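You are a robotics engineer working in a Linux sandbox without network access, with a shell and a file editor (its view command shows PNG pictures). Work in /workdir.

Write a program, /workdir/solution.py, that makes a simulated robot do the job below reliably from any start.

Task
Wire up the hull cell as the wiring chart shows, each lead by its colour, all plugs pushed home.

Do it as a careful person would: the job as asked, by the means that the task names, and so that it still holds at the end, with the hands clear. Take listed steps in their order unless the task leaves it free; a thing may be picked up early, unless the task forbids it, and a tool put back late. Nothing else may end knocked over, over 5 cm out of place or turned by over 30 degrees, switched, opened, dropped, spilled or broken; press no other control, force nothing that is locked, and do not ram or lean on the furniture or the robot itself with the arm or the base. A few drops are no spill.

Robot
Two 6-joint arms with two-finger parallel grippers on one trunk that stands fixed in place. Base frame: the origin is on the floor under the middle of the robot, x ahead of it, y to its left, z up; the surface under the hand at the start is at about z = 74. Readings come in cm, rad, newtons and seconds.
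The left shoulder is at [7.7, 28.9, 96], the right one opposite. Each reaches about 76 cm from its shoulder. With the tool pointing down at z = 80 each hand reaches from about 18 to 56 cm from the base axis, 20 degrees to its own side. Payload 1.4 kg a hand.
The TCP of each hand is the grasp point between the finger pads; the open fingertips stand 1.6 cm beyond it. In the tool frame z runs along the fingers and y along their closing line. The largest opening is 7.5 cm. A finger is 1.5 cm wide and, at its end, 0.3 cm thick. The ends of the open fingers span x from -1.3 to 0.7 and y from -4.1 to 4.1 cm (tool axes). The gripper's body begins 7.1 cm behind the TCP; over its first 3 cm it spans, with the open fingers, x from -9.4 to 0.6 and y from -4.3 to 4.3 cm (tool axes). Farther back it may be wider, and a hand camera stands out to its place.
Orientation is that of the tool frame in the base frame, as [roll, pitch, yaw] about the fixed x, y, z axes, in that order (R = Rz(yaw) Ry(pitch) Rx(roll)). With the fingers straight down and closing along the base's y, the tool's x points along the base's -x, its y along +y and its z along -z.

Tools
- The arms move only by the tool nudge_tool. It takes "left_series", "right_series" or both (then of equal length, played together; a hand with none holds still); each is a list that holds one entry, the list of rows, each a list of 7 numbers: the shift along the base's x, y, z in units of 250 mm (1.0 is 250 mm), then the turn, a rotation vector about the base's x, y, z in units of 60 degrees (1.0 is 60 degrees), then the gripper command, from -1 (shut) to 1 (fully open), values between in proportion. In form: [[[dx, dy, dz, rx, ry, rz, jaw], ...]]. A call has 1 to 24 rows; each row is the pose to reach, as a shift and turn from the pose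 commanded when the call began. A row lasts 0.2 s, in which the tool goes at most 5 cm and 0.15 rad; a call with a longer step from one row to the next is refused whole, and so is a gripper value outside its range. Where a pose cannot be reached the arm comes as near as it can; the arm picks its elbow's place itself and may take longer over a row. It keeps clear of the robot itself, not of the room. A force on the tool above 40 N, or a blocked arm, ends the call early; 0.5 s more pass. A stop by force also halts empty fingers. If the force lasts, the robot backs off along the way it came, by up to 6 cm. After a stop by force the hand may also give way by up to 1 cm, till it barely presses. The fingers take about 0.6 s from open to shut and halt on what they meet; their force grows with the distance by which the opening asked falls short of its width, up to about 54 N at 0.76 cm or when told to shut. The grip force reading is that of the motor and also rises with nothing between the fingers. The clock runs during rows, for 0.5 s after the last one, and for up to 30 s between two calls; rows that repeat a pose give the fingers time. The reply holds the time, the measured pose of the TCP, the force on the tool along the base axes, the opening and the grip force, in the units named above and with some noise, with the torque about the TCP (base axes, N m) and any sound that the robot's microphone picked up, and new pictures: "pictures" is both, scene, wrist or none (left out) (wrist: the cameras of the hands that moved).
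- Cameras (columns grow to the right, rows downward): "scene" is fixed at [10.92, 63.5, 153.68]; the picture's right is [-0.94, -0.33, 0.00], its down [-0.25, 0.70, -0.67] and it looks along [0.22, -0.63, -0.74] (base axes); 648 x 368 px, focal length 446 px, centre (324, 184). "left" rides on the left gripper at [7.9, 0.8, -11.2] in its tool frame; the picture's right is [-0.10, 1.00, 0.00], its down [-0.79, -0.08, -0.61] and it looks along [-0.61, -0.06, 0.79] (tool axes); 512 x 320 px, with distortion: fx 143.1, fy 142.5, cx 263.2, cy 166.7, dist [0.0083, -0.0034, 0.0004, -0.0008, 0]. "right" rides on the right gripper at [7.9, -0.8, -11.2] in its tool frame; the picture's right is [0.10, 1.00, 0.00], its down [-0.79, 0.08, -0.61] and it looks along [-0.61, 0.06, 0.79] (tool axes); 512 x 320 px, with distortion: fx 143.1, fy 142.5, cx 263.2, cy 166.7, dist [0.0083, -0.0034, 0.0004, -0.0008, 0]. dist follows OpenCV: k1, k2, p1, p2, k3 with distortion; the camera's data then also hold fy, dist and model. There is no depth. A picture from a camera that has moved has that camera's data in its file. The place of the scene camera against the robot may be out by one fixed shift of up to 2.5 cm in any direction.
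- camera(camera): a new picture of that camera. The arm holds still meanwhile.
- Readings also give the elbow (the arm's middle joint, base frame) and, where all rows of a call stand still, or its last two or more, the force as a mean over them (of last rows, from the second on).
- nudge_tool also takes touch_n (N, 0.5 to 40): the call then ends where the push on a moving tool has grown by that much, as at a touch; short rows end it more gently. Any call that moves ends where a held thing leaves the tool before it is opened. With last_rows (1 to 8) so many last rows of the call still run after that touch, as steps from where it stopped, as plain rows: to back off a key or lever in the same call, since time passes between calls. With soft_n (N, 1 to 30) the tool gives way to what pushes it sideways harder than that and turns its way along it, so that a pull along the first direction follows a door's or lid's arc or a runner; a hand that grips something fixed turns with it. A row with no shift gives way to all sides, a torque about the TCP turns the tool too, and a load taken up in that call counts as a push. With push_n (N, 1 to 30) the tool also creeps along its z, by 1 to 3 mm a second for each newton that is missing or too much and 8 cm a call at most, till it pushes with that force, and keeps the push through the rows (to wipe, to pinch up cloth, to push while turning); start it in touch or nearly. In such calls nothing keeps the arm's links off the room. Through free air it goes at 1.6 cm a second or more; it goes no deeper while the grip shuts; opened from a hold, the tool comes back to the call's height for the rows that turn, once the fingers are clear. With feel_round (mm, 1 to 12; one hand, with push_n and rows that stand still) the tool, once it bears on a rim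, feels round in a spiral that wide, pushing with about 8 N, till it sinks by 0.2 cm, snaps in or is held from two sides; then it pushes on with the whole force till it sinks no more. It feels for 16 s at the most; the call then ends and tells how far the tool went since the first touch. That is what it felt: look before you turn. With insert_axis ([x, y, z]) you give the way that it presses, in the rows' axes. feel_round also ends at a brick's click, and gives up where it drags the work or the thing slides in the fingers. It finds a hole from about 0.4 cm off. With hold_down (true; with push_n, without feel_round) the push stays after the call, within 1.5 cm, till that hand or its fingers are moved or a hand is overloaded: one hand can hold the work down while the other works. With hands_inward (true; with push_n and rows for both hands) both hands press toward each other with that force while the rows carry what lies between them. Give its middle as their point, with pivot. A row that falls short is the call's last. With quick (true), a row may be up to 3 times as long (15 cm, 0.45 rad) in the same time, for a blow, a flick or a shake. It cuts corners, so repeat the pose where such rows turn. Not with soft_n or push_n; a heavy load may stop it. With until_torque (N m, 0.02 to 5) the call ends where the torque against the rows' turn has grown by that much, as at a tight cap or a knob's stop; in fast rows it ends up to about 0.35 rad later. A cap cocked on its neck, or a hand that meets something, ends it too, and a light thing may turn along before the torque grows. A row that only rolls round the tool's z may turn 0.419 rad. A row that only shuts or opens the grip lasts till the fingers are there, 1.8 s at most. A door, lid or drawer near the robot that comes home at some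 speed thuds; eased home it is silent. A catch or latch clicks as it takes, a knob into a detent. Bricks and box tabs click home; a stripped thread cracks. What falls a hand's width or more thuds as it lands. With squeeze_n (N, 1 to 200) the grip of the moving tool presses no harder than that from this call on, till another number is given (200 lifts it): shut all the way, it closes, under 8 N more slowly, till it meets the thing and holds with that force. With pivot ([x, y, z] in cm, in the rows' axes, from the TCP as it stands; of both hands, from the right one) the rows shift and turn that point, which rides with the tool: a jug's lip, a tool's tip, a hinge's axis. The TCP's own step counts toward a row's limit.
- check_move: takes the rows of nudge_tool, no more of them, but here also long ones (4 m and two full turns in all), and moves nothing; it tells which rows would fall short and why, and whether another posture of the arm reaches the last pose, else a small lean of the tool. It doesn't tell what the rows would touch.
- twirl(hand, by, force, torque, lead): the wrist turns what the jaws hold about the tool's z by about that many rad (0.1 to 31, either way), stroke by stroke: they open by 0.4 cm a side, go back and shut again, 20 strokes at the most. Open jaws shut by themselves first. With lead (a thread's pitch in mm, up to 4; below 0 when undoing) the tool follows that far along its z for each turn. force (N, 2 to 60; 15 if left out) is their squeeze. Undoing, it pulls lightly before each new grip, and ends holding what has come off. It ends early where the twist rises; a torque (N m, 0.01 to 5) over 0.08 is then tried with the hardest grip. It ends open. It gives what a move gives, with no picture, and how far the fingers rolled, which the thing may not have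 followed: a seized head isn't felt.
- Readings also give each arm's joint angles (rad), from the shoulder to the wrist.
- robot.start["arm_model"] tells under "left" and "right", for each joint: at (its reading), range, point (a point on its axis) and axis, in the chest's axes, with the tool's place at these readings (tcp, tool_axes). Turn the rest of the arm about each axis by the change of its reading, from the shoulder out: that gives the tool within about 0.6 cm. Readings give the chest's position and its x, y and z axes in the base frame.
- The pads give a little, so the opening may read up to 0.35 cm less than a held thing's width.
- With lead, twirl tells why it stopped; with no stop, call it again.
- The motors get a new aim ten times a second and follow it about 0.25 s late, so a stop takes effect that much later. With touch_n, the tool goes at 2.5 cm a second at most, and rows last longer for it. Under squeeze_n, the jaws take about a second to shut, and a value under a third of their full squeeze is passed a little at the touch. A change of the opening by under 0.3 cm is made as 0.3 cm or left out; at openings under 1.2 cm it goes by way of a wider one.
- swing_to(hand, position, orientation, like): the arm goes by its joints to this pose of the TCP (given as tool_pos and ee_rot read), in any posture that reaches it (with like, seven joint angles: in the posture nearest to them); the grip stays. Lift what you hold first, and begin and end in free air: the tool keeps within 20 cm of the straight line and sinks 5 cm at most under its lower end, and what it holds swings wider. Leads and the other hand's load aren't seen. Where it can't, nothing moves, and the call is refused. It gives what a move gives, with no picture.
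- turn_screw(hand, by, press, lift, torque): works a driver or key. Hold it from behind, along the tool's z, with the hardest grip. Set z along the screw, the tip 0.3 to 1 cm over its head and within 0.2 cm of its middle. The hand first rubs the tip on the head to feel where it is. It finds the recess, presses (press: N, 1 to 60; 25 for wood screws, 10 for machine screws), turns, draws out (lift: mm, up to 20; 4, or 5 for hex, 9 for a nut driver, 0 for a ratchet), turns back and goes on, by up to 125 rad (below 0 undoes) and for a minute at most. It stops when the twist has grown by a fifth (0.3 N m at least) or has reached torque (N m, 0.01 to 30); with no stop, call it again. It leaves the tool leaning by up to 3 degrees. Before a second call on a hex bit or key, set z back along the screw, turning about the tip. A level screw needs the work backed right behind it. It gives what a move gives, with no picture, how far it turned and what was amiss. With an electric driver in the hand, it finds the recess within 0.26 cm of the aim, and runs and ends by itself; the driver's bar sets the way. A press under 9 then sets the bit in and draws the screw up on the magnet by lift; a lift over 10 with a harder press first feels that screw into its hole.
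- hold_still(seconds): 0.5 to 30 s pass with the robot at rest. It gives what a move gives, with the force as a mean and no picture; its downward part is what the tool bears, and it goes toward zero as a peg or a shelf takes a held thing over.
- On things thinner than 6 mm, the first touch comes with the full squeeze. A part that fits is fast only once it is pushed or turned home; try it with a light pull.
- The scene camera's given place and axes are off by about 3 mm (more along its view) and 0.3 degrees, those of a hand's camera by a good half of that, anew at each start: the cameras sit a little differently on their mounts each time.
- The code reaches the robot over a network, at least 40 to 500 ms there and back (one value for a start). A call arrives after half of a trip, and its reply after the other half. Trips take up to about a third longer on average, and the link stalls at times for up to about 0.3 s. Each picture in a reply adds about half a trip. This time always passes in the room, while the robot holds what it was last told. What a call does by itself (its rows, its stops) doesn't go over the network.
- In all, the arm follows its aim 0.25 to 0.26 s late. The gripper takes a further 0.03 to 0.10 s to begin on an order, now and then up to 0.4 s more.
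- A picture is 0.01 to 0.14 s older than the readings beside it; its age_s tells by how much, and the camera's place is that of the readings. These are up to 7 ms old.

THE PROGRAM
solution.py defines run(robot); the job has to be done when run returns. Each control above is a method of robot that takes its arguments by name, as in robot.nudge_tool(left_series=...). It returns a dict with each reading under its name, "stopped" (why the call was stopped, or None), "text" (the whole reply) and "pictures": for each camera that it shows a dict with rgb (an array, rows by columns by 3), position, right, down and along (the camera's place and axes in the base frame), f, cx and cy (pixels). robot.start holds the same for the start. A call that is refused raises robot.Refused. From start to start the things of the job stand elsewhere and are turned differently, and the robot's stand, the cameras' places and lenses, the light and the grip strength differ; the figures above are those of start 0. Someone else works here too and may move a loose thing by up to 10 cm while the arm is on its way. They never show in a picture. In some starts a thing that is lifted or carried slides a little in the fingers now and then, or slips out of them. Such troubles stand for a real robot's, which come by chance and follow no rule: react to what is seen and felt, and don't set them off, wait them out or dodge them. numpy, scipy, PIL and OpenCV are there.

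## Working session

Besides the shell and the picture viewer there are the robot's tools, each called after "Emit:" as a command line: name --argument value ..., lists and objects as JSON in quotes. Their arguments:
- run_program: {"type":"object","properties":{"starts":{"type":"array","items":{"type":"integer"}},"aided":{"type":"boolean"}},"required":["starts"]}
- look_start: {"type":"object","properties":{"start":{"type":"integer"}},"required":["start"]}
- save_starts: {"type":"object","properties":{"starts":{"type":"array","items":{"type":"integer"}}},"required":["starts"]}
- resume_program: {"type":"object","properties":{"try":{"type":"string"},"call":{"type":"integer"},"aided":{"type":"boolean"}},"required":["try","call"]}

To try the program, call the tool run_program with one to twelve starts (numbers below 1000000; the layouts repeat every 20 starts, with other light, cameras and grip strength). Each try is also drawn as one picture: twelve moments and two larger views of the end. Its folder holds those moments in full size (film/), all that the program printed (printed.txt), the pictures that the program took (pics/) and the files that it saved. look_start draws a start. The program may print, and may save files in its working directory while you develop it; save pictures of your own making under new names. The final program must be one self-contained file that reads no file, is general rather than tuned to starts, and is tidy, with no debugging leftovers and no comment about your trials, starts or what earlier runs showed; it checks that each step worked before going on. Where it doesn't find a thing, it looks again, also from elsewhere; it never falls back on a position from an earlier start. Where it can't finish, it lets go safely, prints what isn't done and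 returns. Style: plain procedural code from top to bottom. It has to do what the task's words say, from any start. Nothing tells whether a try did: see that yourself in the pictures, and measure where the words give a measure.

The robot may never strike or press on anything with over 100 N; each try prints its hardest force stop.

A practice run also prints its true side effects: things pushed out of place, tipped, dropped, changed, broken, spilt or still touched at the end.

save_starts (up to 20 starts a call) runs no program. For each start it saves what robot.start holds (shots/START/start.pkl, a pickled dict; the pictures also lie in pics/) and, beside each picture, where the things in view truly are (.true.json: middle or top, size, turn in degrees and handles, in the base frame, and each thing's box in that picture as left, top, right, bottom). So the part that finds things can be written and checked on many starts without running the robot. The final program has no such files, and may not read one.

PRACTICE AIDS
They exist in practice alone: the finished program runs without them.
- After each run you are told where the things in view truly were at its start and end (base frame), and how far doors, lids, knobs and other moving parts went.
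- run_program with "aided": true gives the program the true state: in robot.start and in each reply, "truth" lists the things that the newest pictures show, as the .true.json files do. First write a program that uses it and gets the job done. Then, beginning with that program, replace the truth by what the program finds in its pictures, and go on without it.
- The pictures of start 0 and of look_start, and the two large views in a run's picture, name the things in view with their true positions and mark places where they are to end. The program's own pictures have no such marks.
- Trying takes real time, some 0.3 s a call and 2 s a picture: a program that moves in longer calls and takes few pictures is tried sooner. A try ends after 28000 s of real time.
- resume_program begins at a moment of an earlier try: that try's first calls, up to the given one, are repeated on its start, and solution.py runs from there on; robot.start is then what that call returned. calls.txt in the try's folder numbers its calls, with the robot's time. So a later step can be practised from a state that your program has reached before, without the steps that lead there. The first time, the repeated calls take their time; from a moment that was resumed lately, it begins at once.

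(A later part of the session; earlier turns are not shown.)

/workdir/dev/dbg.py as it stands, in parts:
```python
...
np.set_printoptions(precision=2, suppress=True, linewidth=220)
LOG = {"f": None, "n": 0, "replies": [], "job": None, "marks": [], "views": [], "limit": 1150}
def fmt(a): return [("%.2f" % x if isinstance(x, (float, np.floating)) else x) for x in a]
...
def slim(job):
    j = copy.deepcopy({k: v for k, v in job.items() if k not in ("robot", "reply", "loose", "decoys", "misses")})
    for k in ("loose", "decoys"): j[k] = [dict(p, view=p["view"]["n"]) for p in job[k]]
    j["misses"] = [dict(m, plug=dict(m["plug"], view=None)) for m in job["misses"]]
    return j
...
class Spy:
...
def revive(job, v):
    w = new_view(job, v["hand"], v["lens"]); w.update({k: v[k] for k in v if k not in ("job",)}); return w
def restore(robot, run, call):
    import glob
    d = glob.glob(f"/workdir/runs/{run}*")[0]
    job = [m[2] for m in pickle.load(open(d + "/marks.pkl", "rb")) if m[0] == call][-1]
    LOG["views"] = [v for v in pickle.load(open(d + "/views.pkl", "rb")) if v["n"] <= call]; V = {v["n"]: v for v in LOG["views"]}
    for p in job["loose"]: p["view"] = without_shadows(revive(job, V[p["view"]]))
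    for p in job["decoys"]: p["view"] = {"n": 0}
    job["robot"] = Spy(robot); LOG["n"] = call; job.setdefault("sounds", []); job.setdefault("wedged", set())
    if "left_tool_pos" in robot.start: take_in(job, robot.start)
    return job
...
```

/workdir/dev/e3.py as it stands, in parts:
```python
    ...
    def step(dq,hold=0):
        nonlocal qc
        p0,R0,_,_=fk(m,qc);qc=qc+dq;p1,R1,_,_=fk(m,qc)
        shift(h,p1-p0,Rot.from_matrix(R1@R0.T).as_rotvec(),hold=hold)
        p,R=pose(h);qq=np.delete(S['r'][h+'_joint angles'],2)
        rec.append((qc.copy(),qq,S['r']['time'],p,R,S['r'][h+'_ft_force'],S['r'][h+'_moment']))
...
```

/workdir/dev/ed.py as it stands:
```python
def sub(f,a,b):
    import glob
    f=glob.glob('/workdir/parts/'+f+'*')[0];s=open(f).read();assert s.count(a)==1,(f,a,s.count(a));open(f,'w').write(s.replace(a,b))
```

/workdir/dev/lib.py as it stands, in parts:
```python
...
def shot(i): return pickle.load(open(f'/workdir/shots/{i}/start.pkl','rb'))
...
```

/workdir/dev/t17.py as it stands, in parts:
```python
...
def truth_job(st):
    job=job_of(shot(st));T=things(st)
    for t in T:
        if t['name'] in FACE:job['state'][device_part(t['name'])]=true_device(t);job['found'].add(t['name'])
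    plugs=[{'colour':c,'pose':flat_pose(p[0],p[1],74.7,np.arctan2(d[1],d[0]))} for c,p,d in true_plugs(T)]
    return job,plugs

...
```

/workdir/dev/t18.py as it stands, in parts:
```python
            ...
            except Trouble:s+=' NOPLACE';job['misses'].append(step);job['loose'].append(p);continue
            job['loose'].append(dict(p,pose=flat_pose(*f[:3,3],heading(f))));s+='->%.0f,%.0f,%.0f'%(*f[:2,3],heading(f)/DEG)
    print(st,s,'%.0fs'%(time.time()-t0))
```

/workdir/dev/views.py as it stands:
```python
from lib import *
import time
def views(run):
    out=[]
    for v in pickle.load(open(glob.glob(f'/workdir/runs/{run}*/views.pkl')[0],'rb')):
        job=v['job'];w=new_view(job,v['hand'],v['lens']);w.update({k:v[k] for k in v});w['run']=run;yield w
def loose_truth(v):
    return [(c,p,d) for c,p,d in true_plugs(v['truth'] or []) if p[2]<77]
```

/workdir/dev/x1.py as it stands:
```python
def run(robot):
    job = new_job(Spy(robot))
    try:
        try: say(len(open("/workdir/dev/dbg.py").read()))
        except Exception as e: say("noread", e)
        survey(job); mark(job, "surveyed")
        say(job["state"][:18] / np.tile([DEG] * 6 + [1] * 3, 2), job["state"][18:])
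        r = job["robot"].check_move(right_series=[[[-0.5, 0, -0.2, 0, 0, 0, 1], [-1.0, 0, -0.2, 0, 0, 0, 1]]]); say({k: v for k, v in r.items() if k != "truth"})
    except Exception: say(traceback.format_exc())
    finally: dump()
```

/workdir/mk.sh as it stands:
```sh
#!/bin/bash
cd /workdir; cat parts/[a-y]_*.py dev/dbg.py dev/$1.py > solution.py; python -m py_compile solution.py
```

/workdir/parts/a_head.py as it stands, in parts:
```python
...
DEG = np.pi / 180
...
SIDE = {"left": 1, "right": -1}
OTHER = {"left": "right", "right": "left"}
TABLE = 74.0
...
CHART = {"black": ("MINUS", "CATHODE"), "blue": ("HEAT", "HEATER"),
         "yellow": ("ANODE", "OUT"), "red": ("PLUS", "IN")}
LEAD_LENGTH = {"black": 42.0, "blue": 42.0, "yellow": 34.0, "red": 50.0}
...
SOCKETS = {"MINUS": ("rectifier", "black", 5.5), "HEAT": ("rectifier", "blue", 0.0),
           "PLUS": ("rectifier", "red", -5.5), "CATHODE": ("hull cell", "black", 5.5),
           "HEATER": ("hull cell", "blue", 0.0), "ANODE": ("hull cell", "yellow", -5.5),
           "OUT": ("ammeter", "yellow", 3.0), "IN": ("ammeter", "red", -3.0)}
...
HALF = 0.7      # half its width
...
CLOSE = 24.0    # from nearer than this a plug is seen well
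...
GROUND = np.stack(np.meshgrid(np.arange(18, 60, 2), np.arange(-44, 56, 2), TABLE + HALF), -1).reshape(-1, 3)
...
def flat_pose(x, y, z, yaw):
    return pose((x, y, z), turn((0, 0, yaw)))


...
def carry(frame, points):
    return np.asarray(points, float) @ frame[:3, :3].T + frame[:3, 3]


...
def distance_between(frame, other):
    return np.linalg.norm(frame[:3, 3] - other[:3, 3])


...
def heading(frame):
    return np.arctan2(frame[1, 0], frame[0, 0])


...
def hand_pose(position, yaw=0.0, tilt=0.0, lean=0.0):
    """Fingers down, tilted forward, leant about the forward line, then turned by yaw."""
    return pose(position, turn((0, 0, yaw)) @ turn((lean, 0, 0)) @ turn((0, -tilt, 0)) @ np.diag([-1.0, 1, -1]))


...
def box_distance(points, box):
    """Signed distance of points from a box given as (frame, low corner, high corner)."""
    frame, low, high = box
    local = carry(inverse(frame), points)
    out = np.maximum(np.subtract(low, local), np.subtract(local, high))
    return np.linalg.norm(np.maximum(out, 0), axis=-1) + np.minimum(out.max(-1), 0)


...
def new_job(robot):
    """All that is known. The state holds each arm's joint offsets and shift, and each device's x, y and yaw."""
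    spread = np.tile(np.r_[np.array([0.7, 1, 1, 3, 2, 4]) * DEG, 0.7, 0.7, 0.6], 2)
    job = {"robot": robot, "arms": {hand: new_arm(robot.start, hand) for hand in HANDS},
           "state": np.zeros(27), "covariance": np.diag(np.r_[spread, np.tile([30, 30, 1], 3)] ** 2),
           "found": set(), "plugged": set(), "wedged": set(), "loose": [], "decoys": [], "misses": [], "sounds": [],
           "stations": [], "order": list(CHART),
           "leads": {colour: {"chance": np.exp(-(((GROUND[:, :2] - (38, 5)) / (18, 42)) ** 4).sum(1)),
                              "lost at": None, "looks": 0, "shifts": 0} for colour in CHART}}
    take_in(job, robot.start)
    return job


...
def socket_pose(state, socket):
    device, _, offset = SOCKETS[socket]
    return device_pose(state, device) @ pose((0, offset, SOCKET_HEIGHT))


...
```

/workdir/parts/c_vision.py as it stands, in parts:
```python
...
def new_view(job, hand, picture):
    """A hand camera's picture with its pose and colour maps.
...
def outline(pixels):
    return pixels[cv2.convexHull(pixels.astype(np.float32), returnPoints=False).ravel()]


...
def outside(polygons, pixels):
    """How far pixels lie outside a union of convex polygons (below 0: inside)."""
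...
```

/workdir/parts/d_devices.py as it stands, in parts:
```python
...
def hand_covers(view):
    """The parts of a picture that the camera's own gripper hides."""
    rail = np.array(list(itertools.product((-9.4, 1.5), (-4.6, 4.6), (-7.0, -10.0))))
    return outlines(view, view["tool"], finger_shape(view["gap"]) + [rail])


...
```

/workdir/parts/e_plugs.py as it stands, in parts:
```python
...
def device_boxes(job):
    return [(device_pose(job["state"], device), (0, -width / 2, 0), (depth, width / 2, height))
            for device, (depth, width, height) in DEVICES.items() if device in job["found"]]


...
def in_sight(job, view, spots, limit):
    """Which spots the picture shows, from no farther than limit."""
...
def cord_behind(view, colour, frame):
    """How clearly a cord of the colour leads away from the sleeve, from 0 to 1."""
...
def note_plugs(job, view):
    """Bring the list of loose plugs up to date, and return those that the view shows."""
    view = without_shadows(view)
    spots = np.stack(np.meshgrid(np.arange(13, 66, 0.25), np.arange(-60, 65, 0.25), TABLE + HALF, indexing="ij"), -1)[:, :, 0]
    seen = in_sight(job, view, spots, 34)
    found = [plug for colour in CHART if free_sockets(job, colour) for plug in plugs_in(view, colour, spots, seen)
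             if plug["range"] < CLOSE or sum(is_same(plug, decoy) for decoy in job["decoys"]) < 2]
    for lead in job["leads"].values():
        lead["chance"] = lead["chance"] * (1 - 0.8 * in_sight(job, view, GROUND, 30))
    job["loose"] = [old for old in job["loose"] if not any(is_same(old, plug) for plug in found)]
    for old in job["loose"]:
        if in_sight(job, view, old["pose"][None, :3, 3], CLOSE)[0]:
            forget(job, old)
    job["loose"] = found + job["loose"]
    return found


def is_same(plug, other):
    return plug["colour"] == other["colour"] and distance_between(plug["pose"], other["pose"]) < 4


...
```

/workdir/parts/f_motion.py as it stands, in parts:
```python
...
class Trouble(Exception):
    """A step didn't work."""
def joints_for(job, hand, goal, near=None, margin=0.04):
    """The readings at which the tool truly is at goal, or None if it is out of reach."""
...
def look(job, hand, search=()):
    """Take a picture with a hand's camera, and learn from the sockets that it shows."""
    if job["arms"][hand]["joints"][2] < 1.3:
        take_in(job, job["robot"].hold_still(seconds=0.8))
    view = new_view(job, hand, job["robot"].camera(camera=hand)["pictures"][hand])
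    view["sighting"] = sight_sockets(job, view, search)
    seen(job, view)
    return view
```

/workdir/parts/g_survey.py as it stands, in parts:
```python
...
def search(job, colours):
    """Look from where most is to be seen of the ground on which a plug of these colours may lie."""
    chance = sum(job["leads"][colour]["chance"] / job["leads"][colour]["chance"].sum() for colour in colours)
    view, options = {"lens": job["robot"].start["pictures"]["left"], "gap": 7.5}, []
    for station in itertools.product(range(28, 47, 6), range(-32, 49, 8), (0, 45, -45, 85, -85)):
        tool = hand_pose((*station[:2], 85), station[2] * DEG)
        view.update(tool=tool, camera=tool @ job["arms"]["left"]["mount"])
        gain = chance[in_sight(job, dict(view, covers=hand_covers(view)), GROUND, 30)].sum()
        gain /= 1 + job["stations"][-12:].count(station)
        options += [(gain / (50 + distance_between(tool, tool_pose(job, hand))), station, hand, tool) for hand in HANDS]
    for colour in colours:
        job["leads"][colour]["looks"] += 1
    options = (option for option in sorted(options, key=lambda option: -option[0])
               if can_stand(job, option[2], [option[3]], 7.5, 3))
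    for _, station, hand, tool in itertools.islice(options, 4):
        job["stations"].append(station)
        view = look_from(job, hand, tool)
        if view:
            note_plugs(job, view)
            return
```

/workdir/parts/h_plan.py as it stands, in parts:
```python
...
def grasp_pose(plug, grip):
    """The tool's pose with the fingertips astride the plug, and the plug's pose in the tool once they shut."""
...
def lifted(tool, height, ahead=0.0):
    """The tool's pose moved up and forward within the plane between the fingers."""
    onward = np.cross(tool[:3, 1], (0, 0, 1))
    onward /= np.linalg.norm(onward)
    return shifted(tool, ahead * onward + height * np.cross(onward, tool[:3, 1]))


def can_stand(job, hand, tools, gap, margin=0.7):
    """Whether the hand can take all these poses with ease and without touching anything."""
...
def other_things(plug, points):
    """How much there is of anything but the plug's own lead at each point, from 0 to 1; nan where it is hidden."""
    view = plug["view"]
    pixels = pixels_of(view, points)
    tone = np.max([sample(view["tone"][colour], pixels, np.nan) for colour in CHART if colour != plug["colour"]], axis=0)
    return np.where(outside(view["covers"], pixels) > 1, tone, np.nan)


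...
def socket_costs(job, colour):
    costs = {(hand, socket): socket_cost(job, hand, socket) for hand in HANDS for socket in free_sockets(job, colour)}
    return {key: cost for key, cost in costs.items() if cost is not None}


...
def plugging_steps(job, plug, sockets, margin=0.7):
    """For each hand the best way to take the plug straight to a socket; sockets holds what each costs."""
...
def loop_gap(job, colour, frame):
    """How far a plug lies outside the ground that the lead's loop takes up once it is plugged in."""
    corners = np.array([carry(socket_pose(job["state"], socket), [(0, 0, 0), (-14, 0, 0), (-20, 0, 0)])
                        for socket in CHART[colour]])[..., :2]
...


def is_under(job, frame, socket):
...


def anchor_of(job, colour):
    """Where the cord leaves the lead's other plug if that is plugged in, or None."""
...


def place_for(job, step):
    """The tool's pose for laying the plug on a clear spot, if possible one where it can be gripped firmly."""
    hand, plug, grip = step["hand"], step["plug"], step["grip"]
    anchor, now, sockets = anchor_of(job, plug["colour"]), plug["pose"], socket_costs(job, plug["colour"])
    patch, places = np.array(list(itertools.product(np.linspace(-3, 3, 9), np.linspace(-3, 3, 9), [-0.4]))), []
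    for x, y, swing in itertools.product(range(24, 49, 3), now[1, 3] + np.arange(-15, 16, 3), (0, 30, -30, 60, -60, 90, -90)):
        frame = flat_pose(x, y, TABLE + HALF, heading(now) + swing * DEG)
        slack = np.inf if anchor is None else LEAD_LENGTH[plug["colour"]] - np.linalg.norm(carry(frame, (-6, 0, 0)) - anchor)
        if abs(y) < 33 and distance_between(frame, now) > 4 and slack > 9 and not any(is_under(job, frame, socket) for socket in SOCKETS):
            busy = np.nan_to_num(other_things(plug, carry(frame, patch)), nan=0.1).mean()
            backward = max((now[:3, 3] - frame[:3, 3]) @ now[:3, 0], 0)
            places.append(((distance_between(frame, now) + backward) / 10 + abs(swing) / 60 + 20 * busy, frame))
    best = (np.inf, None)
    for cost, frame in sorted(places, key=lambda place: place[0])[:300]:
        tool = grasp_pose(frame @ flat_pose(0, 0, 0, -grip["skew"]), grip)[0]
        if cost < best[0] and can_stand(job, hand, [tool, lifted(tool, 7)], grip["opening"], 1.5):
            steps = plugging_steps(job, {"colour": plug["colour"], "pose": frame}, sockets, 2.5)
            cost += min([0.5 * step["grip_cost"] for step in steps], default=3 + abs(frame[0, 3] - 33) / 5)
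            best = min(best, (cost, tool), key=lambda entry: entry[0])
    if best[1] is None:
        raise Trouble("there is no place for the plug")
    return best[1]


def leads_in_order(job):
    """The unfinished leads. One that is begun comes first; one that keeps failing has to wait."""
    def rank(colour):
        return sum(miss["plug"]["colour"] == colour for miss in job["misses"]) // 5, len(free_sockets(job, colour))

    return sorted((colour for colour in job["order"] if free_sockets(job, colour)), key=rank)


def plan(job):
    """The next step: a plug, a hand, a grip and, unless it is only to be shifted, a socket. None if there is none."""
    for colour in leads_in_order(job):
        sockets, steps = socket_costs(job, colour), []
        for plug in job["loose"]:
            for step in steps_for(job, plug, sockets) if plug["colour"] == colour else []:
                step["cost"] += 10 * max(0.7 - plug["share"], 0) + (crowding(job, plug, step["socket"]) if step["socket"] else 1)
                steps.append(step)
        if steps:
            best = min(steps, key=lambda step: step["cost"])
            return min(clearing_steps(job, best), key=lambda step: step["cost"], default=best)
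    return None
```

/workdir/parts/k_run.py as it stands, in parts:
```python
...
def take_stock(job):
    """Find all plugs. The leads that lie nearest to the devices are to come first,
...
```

```bash
cd /workdir/dev; python - <<'E'
from ed import sub
s=open('/workdir/parts/h_plan.py').read()
a,b=s.index('def place_for'),s.index('def leads_in_order')
s=s[:a]+'''def place_cost(job, plug, frame):
    """How poor a spot frame is for the plug: far off, crowded, or where a loop will come to lie."""
    colour, move = plug["colour"], frame[:3, 3] - plug["pose"][:3, 3]
    anchor = anchor_of(job, colour)
    if anchor is not None and np.linalg.norm(carry(frame, (-6, 0, 0)) - anchor) > LEAD_LENGTH[colour] - 9:
        return np.inf
    if np.linalg.norm(move) < 4 or any(is_under(job, frame, socket) for socket in SOCKETS):
        return np.inf
    patch = np.stack(np.meshgrid(np.linspace(-3, 3, 9), np.linspace(-3, 3, 9), -0.4), -1).reshape(-1, 3)
    cost = 20 * np.nan_to_num(other_things(plug, carry(frame, patch)), nan=0.05).mean()
    cost += sum(max(7 - distance_between(frame, other["pose"]), 0) for other in job["loose"] if other is not plug)
    for other in CHART:
        if other != colour and (job["order"].index(other) < job["order"].index(colour) or anchor_of(job, other) is not None):
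            cost += np.clip(8 - loop_gap(job, other, frame), 0, 8) / 1.5
    return cost + (np.linalg.norm(move) + max(-move @ plug["pose"][:3, 0], 0) + 2 * max(move[0], 0)) / 10


def place_for(job, step):
    """The tool's pose for laying the plug on a clear spot, if possible one where it can be gripped firmly."""
    hand, plug, grip = step["hand"], step["plug"], step["grip"]
    sockets, places, best = socket_costs(job, plug["colour"]), [], (np.inf, None)
    for x, y in itertools.product(range(24, 49, 3), np.arange(*job["span"], 3)):
        for swing in (0, 30, -30, 60, -60, 90, -90) if abs(y - plug["pose"][1, 3]) < 27 else ():
            frame = flat_pose(x, y, TABLE + HALF, heading(plug["pose"]) + swing * DEG)
            places.append((place_cost(job, plug, frame) + abs(swing) / 90, frame))
    for cost, frame in sorted(places, key=lambda place: place[0])[:400]:
        tool = grasp_pose(frame @ flat_pose(0, 0, 0, -grip["skew"]), grip)[0]
        if cost < best[0] and can_stand(job, hand, [tool, lifted(tool, 7)], grip["opening"], 1.5):
            steps = plugging_steps(job, {"colour": plug["colour"], "pose": frame}, sockets, 2.5)
            cost += min([0.5 * step["grip_cost"] for step in steps], default=3 + abs(frame[0, 3] - 33) / 5)
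            best = min(best, (cost, tool), key=lambda entry: entry[0])
    if best[1] is None:
        raise Trouble("there is no place for the plug")
    return best[1]


'''+s[b:]
open('/workdir/parts/h_plan.py','w').write(s)
sub('h','''        if steps:
            best = min(steps''','''        steps = [step for step in steps if is_cornered(job, step["plug"])] or steps
        if steps:
            best = min(steps''')
sub('h','''def plan(job):
    """The next step: a plug, a hand, a grip and, unless it is only to be shifted, a socket. None if there is none."""
''','''def is_cornered(job, plug):
    """Whether the plug lies so near a device that a pull on its cord might take it out of reach."""
    tries = sum(is_same(miss["plug"], plug) for miss in job["misses"])
    return tries < 2 and min(box_distance(plug["pose"][:3, 3], box) for box in device_boxes(job)) < 6


def plan(job):
    """The next step: a plug, a hand, a grip and, unless it is only to be shifted, a socket. None if there is none."""
''')
sub('k','''    for lead in job["leads"].values():
        lead["looks"] = 0
''','''    ys = [plug["pose"][1, 3] for plug in job["loose"]] + [socket_pose(job["state"], socket)[1, 3] for socket in SOCKETS]
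    job["span"] = min(ys), min(max(ys), 33)    # where the table is known to be there and free
    for lead in job["leads"].values():
        lead["looks"] = 0
''')
sub('g','''    view, options = {"lens": job["robot"].start["pictures"]["left"], "gap": 7.5}, []
''','''    view, options = dict(job["view"], gap=7.5), []
''')
sub('g','''job["arms"]["left"]["mount"])
        gain''','''job["arms"][view["hand"]]["mount"])
        gain''')
sub('f','''    view = new_view(job, hand, job["robot"].camera''','''    view = job["view"] = new_view(job, hand, job["robot"].camera''')
E
python - <<'E'
s=open('/workdir/dev/dbg.py').read()
s=s.replace('not in ("robot", "reply", "loose", "decoys", "misses")','not in ("robot", "reply", "loose", "decoys", "misses", "view")')
s=s.replace('''    job["robot"] = Spy(robot); LOG["n"] = call''','''    job["view"] = revive(job, LOG["views"][-1]); job["robot"] = Spy(robot); LOG["n"] = call''')
s=s.replace('"limit": 1150','"limit": 1300')
open('/workdir/dev/dbg.py','w').write(s)
s=open('/workdir/dev/t18.py').read()
s=s.replace(";s=''\n",""";s=''
    job['order'].sort(key=lambda c:-np.mean([p['pose'][0,3] for p in plugs if p['colour']==c]));ys=[p['pose'][1,3] for p in plugs];job['span']=min(ys),min(max(ys),33)
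""").replace("s+='->%.0f,%.0f,%.0f'%(*f[:2,3],heading(f)/DEG)","s+='%.0f,%.0f->%.0f,%.0f,%.0f'%(*p['pose'][:2,3],*f[:2,3],heading(f)/DEG)")
open('/workdir/dev/t18.py','w').write(s)
E
(python t18.py 0 1 2 3 4 5 6 7 8 9 > ../tmp/p1.txt 2>&1 &  python t18.py 10 11 12 13 14 15 16 17 18 19 > ../tmp/p2.txt 2>&1; wait); cat ../tmp/p1.txt ../tmp/p2.txt
```

```text
0  blu<L[0,0,0]34,26->24,32,94 bla>L:CAT bla<L[0,0,0]46,37->39,32,82 bla<L:MIN blu>L:HEA blu<L[-12,46,15]:HEA yel<R:ANO yel>L:OUT red<R[25,46,15]:PLU red>L[-12,46,-15]:IN 5s
1  blu>Rs:HEA blu<Ls:HEA yel<L[0,0,0]33,16->27,18,101 bla>L:CAT bla<L[0,0,0]35,22->33,27,77 bla<L:MIN red<L:PLU red>R[0,0,0]32,-22->33,-15,-71 red>Rs:IN yel<R:ANO yel>Rs:OUT 3s
2  blu<R:HEA blu>R:HEA yel<L[0,0,0]27,19->24,25,84 bla>L:CAT bla<Ls:MIN yel<R:ANO yel>L:OUT red<R:PLU red>R[0,0,30]18,-23->24,-32,-94 red>R[12,46,-15]:IN 3s
3  yel<L[0,0,0]33,25->24,31,88 blu<L[-20,-30,0]42,31->24,13,88 bla>L[12,46,15]:CAT bla<L[0,0,0]50,46->36,31,82 bla<L:MIN blu>L:HEA blu<L[0,0,0]24,13->33,7,58 blu<Ls:HEA yel<R:ANO yel>L:OUT red<L:PLU red>L:IN 8s
4  yel<L[0,0,0]40,13->27,21,84 blu>Rs:HEA blu<Ls:HEA bla>L:CAT bla<L:MIN yel<R:ANO yel>Rs:OUT red<Ls:PLU red>R[25,46,-15]:IN 1s
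5  blu<Ls:HEA blu>L:HEA bla>R[0,0,0]36,-13->36,-22,-84 yel<L:ANO yel>Rs:OUT bla>L:CAT bla<Ls:MIN red<L:PLU red>R[0,0,0]27,-16->30,-22,-60 red>R:IN 2s
6  blu<R:HEA blu>R:HEA yel<L[0,0,0]32,12->24,11,88 bla>L:CAT bla<R:MIN yel<R:ANO yel>Rs:OUT red<R:PLU red>R:IN 1s
7  yel<L[0,0,0]38,14->27,19,79 bla<L[0,20,-15]51,20->42,28,77 blu>Ls:HEA blu<L[-12,46,-15]:HEA bla<L:MIN bla>Rs:CAT yel<R:ANO yel>Rs:OUT red<L:PLU red>R[0,0,0]29,-20->30,-26,-96 red>Rs:IN 3s
8  yel<L[0,0,0]32,33->24,15,77 blu>L[0,46,15]:HEA blu<L:HEA bla<L:MIN bla>L:CAT yel<R:ANO yel>L[0,46,-15]:OUT red<L:PLU red>L:IN 2s
9  yel<L[0,0,0]34,3->24,3,94 blu<Ls:HEA blu>R:HEA bla>R:CAT bla<Ls:MIN yel<R:ANO yel>R:OUT red<R:PLU red>R[25,46,-15]:IN 1s
10  bla>R[-20,-30,15]54,-13->48,-16,-77 blu<L[0,0,0]46,22->30,26,90 yel<L[0,0,0]32,19->24,20,107 bla>L:CAT bla<Ls:MIN blu<Ls:HEA blu>Rs:HEA yel<R:ANO yel>Rs:OUT red<L:PLU red>R[25,46,-15]:IN 3s
11  blu<L[-25,46,-15]:HEA blu>L:HEA bla>L:CAT bla<Ls:MIN yel<R:ANO yel>L:OUT red<Ls:PLU red>R[25,46,-15]:IN 1s
12  blu>L[12,46,15]:HEA blu<L:HEA yel<L[0,0,0]29,15->24,16,94 bla<L[0,46,-15]:MIN bla>L:CAT yel<R:ANO yel>Rs:OUT red<R:PLU red>R[0,-30,0]22,-26->30,-26,-62 red>R:IN 2s
13  yel<L[0,0,0]34,13->24,25,88 blu<Ls:HEA blu>R[0,-30,15]42,-22->30,-14,-92 blu>L:HEA bla>L:CAT bla<L:MIN yel<R:ANO yel>L:OUT red<Ls:PLU red>L:IN 2s
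14  yel<L[0,0,0]31,27->24,32,92 blu<L:HEA blu>L:HEA bla<L:MIN bla>L:CAT yel<R:ANO yel>L:OUT red<L:PLU red>L:IN 1s
15  yel<L[0,0,0]31,3->24,15,86 blu<R[-12,46,-15]:HEA blu>R:HEA bla>L:CAT bla<Ls:MIN yel<R:ANO yel>R:OUT red<R:PLU red>Rs:IN 1s
16  blu>L:HEA blu<L[-25,46,-15]:HEA bla<Ls:MIN bla>L:CAT yel<R:ANO yel>L:OUT red<L:PLU red>L:IN 0s
17  yel<L[0,0,0]26,18->24,27,86 blu<Ls:HEA blu>L:HEA bla<L:MIN bla>L:CAT yel<R:ANO yel>L:OUT red<L:PLU red>R[0,-15,30]18,-19->27,-24,-67 red>R[0,46,-15]:IN 3s
18  blu<L[0,0,0]46,18->45,31,98 yel<L[0,0,0]38,8->30,19,75 bla>L:CAT bla<Ls:MIN blu<Ls:HEA blu>Rs:HEA red<Ls:PLU red>R:IN yel<R:ANO yel>R[25,46,-15]:OUT 2s
19  yel<L[0,0,0]32,19->24,31,88 blu<L:HEA blu>Ls:HEA bla>L:CAT bla<L[-25,46,-15]:MIN yel<R:ANO yel>L:OUT red<L:PLU red>R[0,0,0]26,-19->30,-20,-67 red>Rs:IN 2s
```

```bash
cd /workdir/dev; python - <<'E'
from ed import sub
sub('h','''    """How far a plug lies outside the ground that the lead's loop takes up once it is plugged in."""
    corners = np.array([carry(socket_pose(job["state"], socket), [(0, 0, 0), (-14, 0, 0), (-20, 0, 0)])
                        for socket in CHART[colour]])[..., :2]
    return outside([outline(np.vstack([corners[:, 0], corners[:, 1], corners[:, 2].mean(0)]))], frame[:2, 3])
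''','''    """How far a plug lies from where the lead's loop will rest on the table once it is plugged in."""
    angles = np.linspace(0, np.pi, 21)[:, None]
    left, right = (carry(socket_pose(job["state"], socket), (-7 - 12 * np.sin(angles)) * (1, 0, 0)) for socket in CHART[colour])
    return np.linalg.norm((left + (right - left) * (1 - np.cos(angles)) / 2 - frame[:3, 3])[:, :2], axis=1).min()
''')
sub('h','loop_gap(job, colour, plug["pose"]) < 3.5','loop_gap(job, colour, plug["pose"]) < 4.5')
sub('h','''    cost += sum(max(7 - distance_between(frame, other["pose"]), 0) for other in job["loose"] if other is not plug)
''','''    cord = np.linspace(carry(frame, (2, 0, 0)), carry(plug["pose"], (-18, 0, 0)), 12)
    cost += sum(max(5 - np.linalg.norm(cord - other["pose"][:3, 3], axis=1).min(), 0) for other in job["loose"] if other is not plug)
''')
E
(python t18.py 0 1 2 3 4 5 6 7 8 9 > ../tmp/p1.txt 2>&1 &  python t18.py 10 11 12 13 14 15 16 17 18 19 > ../tmp/p2.txt 2>&1; wait); cat ../tmp/p1.txt ../tmp/p2.txt | awk '{s=$1; for(i=2;i<=NF;i++) if($i~/->|STUCK|NOPL/) s=s" "$i; print s}'
sed -i 's/job=v\[.job.\];job\["loose"\]=\[\];job\["decoys"\]=\[\];/job=v["job"];job["loose"]=[];job["decoys"]=[];[l.update(chance=1) for l in job["leads"].values()];/' u3.py
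(python u3.py 027_start2 027_start3 027_start7 > ../tmp/p1.txt 2>&1 & python u3.py 024_start6 024_start14 028_start4 028_start6 > ../tmp/p2.txt 2>&1; wait); grep -h -E "^fp|^\[|Error|/" ../tmp/p1.txt ../tmp/p2.txt | cut -c1-600
```

```text
0 blu<L[0,0,0]34,26->30,32,94 bla<L[0,0,0]46,37->39,32,82
1 yel<L[0,0,0]33,16->27,15,101 bla<L[0,0,0]35,22->33,27,77 red>R[0,0,0]32,-22->33,-15,-71
2 yel<L[0,0,0]27,19->24,25,84 red>R[0,0,30]18,-23->24,-32,-94
3 bla<L[0,0,0]50,46->33,28,82 blu<L[-20,-30,0]42,31->36,25,58 yel<L[0,0,0]33,25->24,31,88
4 yel<L[0,0,0]40,13->27,18,84
5 bla>R[0,0,0]36,-13->39,-22,-54 red>R[0,0,0]27,-16->30,-19,-60
6 yel<L[0,0,0]32,12->24,11,88
7 yel<L[0,0,0]38,14->27,16,79 bla<L[0,20,-15]51,20->42,28,77 red>R[0,0,0]29,-20->30,-26,-96
8 yel<L[0,0,0]32,33->24,33,77
9 yel<L[0,0,0]34,3->27,3,94
10 bla>R[-20,-30,15]54,-13->48,-16,-77 blu<L[0,0,0]46,22->42,14,90 yel<L[0,0,0]32,19->27,23,107
11
12 yel<L[0,0,0]29,15->24,16,94 red>R[0,-30,0]22,-26->30,-26,-62
13 yel<L[0,0,0]34,13->24,28,88 blu>R[0,-30,15]42,-22->30,-11,-92
14 yel<L[0,0,0]31,27->24,32,92
15 yel<L[0,0,0]31,3->24,15,86
16
17 yel<L[0,0,0]26,18->24,27,86 red>R[0,-15,30]18,-19->27,-24,-67
18 blu<L[0,0,0]46,18->42,28,98 yel<L[0,0,0]38,8->27,13,75
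19 yel<L[0,0,0]32,19->24,31,88 red>R[0,0,0]26,-19->30,-20,-67
fp start2 135 red 32 [39.78 47.3 ] 0.84/0.56/0.28
fp start3 279 black 31 [39.14 61.77] 0.96/0.51/0.83
miss start3 340 black 30 0.83/1.06/0.01
miss start3 363 black 26 0.94/0.97/0.07
fp start3 366 black 33 [ 17.95 -11.6 ] 0.74/0.63/0.35
fp start3 392 black 27 [ 15.77 -35.43] 0.76/0.51/0.35
fp start3 414 black 28 [17.02 26.95] 0.99/0.56/0.35
miss start7 124 blue 18 0.79/0.22/0.35
miss start7 402 yellow 19 0.68/0.37/0.95
[(('black', 'far', False), 4), (('black', 'far', True), 16), (('black', 'fp'), 4), (('black', 'near', True), 16), (('blue', 'far', False), 2), (('blue', 'far', True), 9), (('blue', 'near', False), 1), (('blue', 'near', True), 15), (('red', 'far', False), 3), (('red', 'far', True), 36), (('red', 'fp'), 1), (('red', 'near', True), 11), (('yellow', 'far', False), 9), (('yellow', 'far', True), 26), (('yellow', 'near', False), 1), (('yellow', 'near', True), 8)] 144 0.24994483755694497
  File "/workdir/dev/u3.py", line 13, in <module>
  File "/workdir/dev/u3.py", line 8, in det
KeyError: 'leads'
```

```bash
cd /workdir/dev; python - <<'E'
from ed import sub
sub('e','''        if plug and plug["share"] > 0.5 and cord_behind(view, colour, plug["pose"]) > 0.25:
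            if all(distance_between(plug["pose"], other["pose"]) > 1.2 for other in plugs):
                plugs.append(plug)
''','''        if plug and plug["share"] > (0.5 if plug["range"] < CLOSE else 0.65):
            if plug["share"] > 0.9 or cord_behind(view, colour, plug["pose"]) > 0.25:
                if all(distance_between(plug["pose"], other["pose"]) > 1.2 for other in plugs):
                    plugs.append(plug)
''')
sub('i','(1.55 if grip["firm"] else 1.75)','(1.43 if grip["firm"] else 1.75 if grip["lean"] else 1.5)')
E
grep -h "gripped" ../runs/02[4-8]*/notes.txt | awk '{printf "%s ", $(NF-1)}'; cd ..; ./mk.sh full; cat > dev/sim1.py <<'E'
# offline check of the search's coverage
import time
from t17 import *
import lib
for st in range(20):
    job,plugs=truth_job(st);t0=time.time();job['view']=new_view(job,'left',shot(st)['pictures']['left']);log=[]
    def look_from(job,hand,tool,search=()):
        job['arms'][hand]['joints']=joints_for(job,hand,tool);o=OTHER[hand];job['arms'][o]['joints']=joints_for(job,o,hand_pose((27,44*SIDE[o],101),-20*DEG*SIDE[o]))
        v=dict(job['view'],hand=hand,tool=tool,camera=tool@job['arms'][hand]['mount']);v['covers']=hand_covers(v);log.append(hand[0]+str(job['stations'][-1]).replace(' ',''));return v
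    def note_plugs(job,v):
        for l in job['leads'].values():l['chance']=l['chance']*(1-.8*in_sight(job,v,GROUND,30))
        job['loose']+=[p for p in plugs if in_sight(job,v,p['pose'][None,:3,3],30)[0] and not any(p is q for q in job['loose'])]
    lib.look_from=look_from;lib.note_plugs=note_plugs;lib.say=lambda*a:0
    take_stock(job);print(st,len(log),len(job['loose']),''.join(l[0] for l in log),log[:6] if st<3 else '','%.0fs'%(time.time()-t0))
E
cd dev; python sim1.py
```

```text
1.30 1.30 1.30 1.30 1.30 1.30 1.28 1.32 1.29 1.32 1.29 1.29 1.29 1.35 1.29 1.32 1.32 1.32 1.32 0.00 1.32 1.29 1.29 1.29 1.29 1.29 1.32 1.32 1.32 1.29 1.29 1.29 1.32 1.32 1.32 1.32 1.29 1.29 1.32 1.32 1.29 1.29 1.32 1.29 1.33 1.29 1.29 1.29 1.29 1.29 1.30 1.30 1.30 1.32 1.29 1.29 1.29 1.29 1.29 1.29 1.29 1.29 1.29 1.26 1.30 1.28 1.46 1.36 1.28 1.28 1.28 1.30 1.32 1.28 1.29 1.30 1.29 1.32 0 7 8 lllrllr ['l(34,8,0)', 'l(34,-8,45)', 'l(34,24,-45)', 'r(34,-32,-85)', 'l(40,40,85)', 'l(40,40,45)'] 2s
1 4 8 lllr ['l(40,8,0)', 'l(40,-8,45)', 'l(40,24,-45)', 'r(34,-24,45)'] 1s
2 4 8 lllr ['l(34,8,0)', 'l(34,-8,45)', 'l(34,32,-85)', 'r(34,-24,45)'] 1s
3 10 8 rlrrrllrrl  3s
4 4 8 lllr  1s
5 4 8 lrll  1s
6 7 8 lllrllr  2s
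7 4 8 lllr  1s
8 7 8 rlrrlll  2s
9 9 8 lllrllrrr  3s
10 5 8 lllll  2s
11 3 8 lrl  1s
12 3 8 lrl  1s
13 3 8 rll  1s
14 7 8 rlrrrll  2s
15 3 8 lrl  1s
16 5 8 lllrl  1s
17 4 8 lrrl  1s
18 4 8 lllr  1s
19 2 8 rl  1s
```

```bash
cd /workdir && ./mk.sh full && python -c "import ast;ast.parse(open('solution.py').read())" && wc -l solution.py parts/*.py && ls
```

```text
  1708 solution.py
   249 parts/a_head.py
    21 parts/b_shapes.py
   138 parts/c_vision.py
   166 parts/d_devices.py
   140 parts/e_plugs.py
   222 parts/f_motion.py
    83 parts/g_survey.py
   238 parts/h_plan.py
   105 parts/i_pick.py
   177 parts/j_insert.py
   105 parts/k_run.py
  3352 total
__pycache__
dev
mk.sh
parts
pics
runs
shots
solution.py
start0
tmp
```

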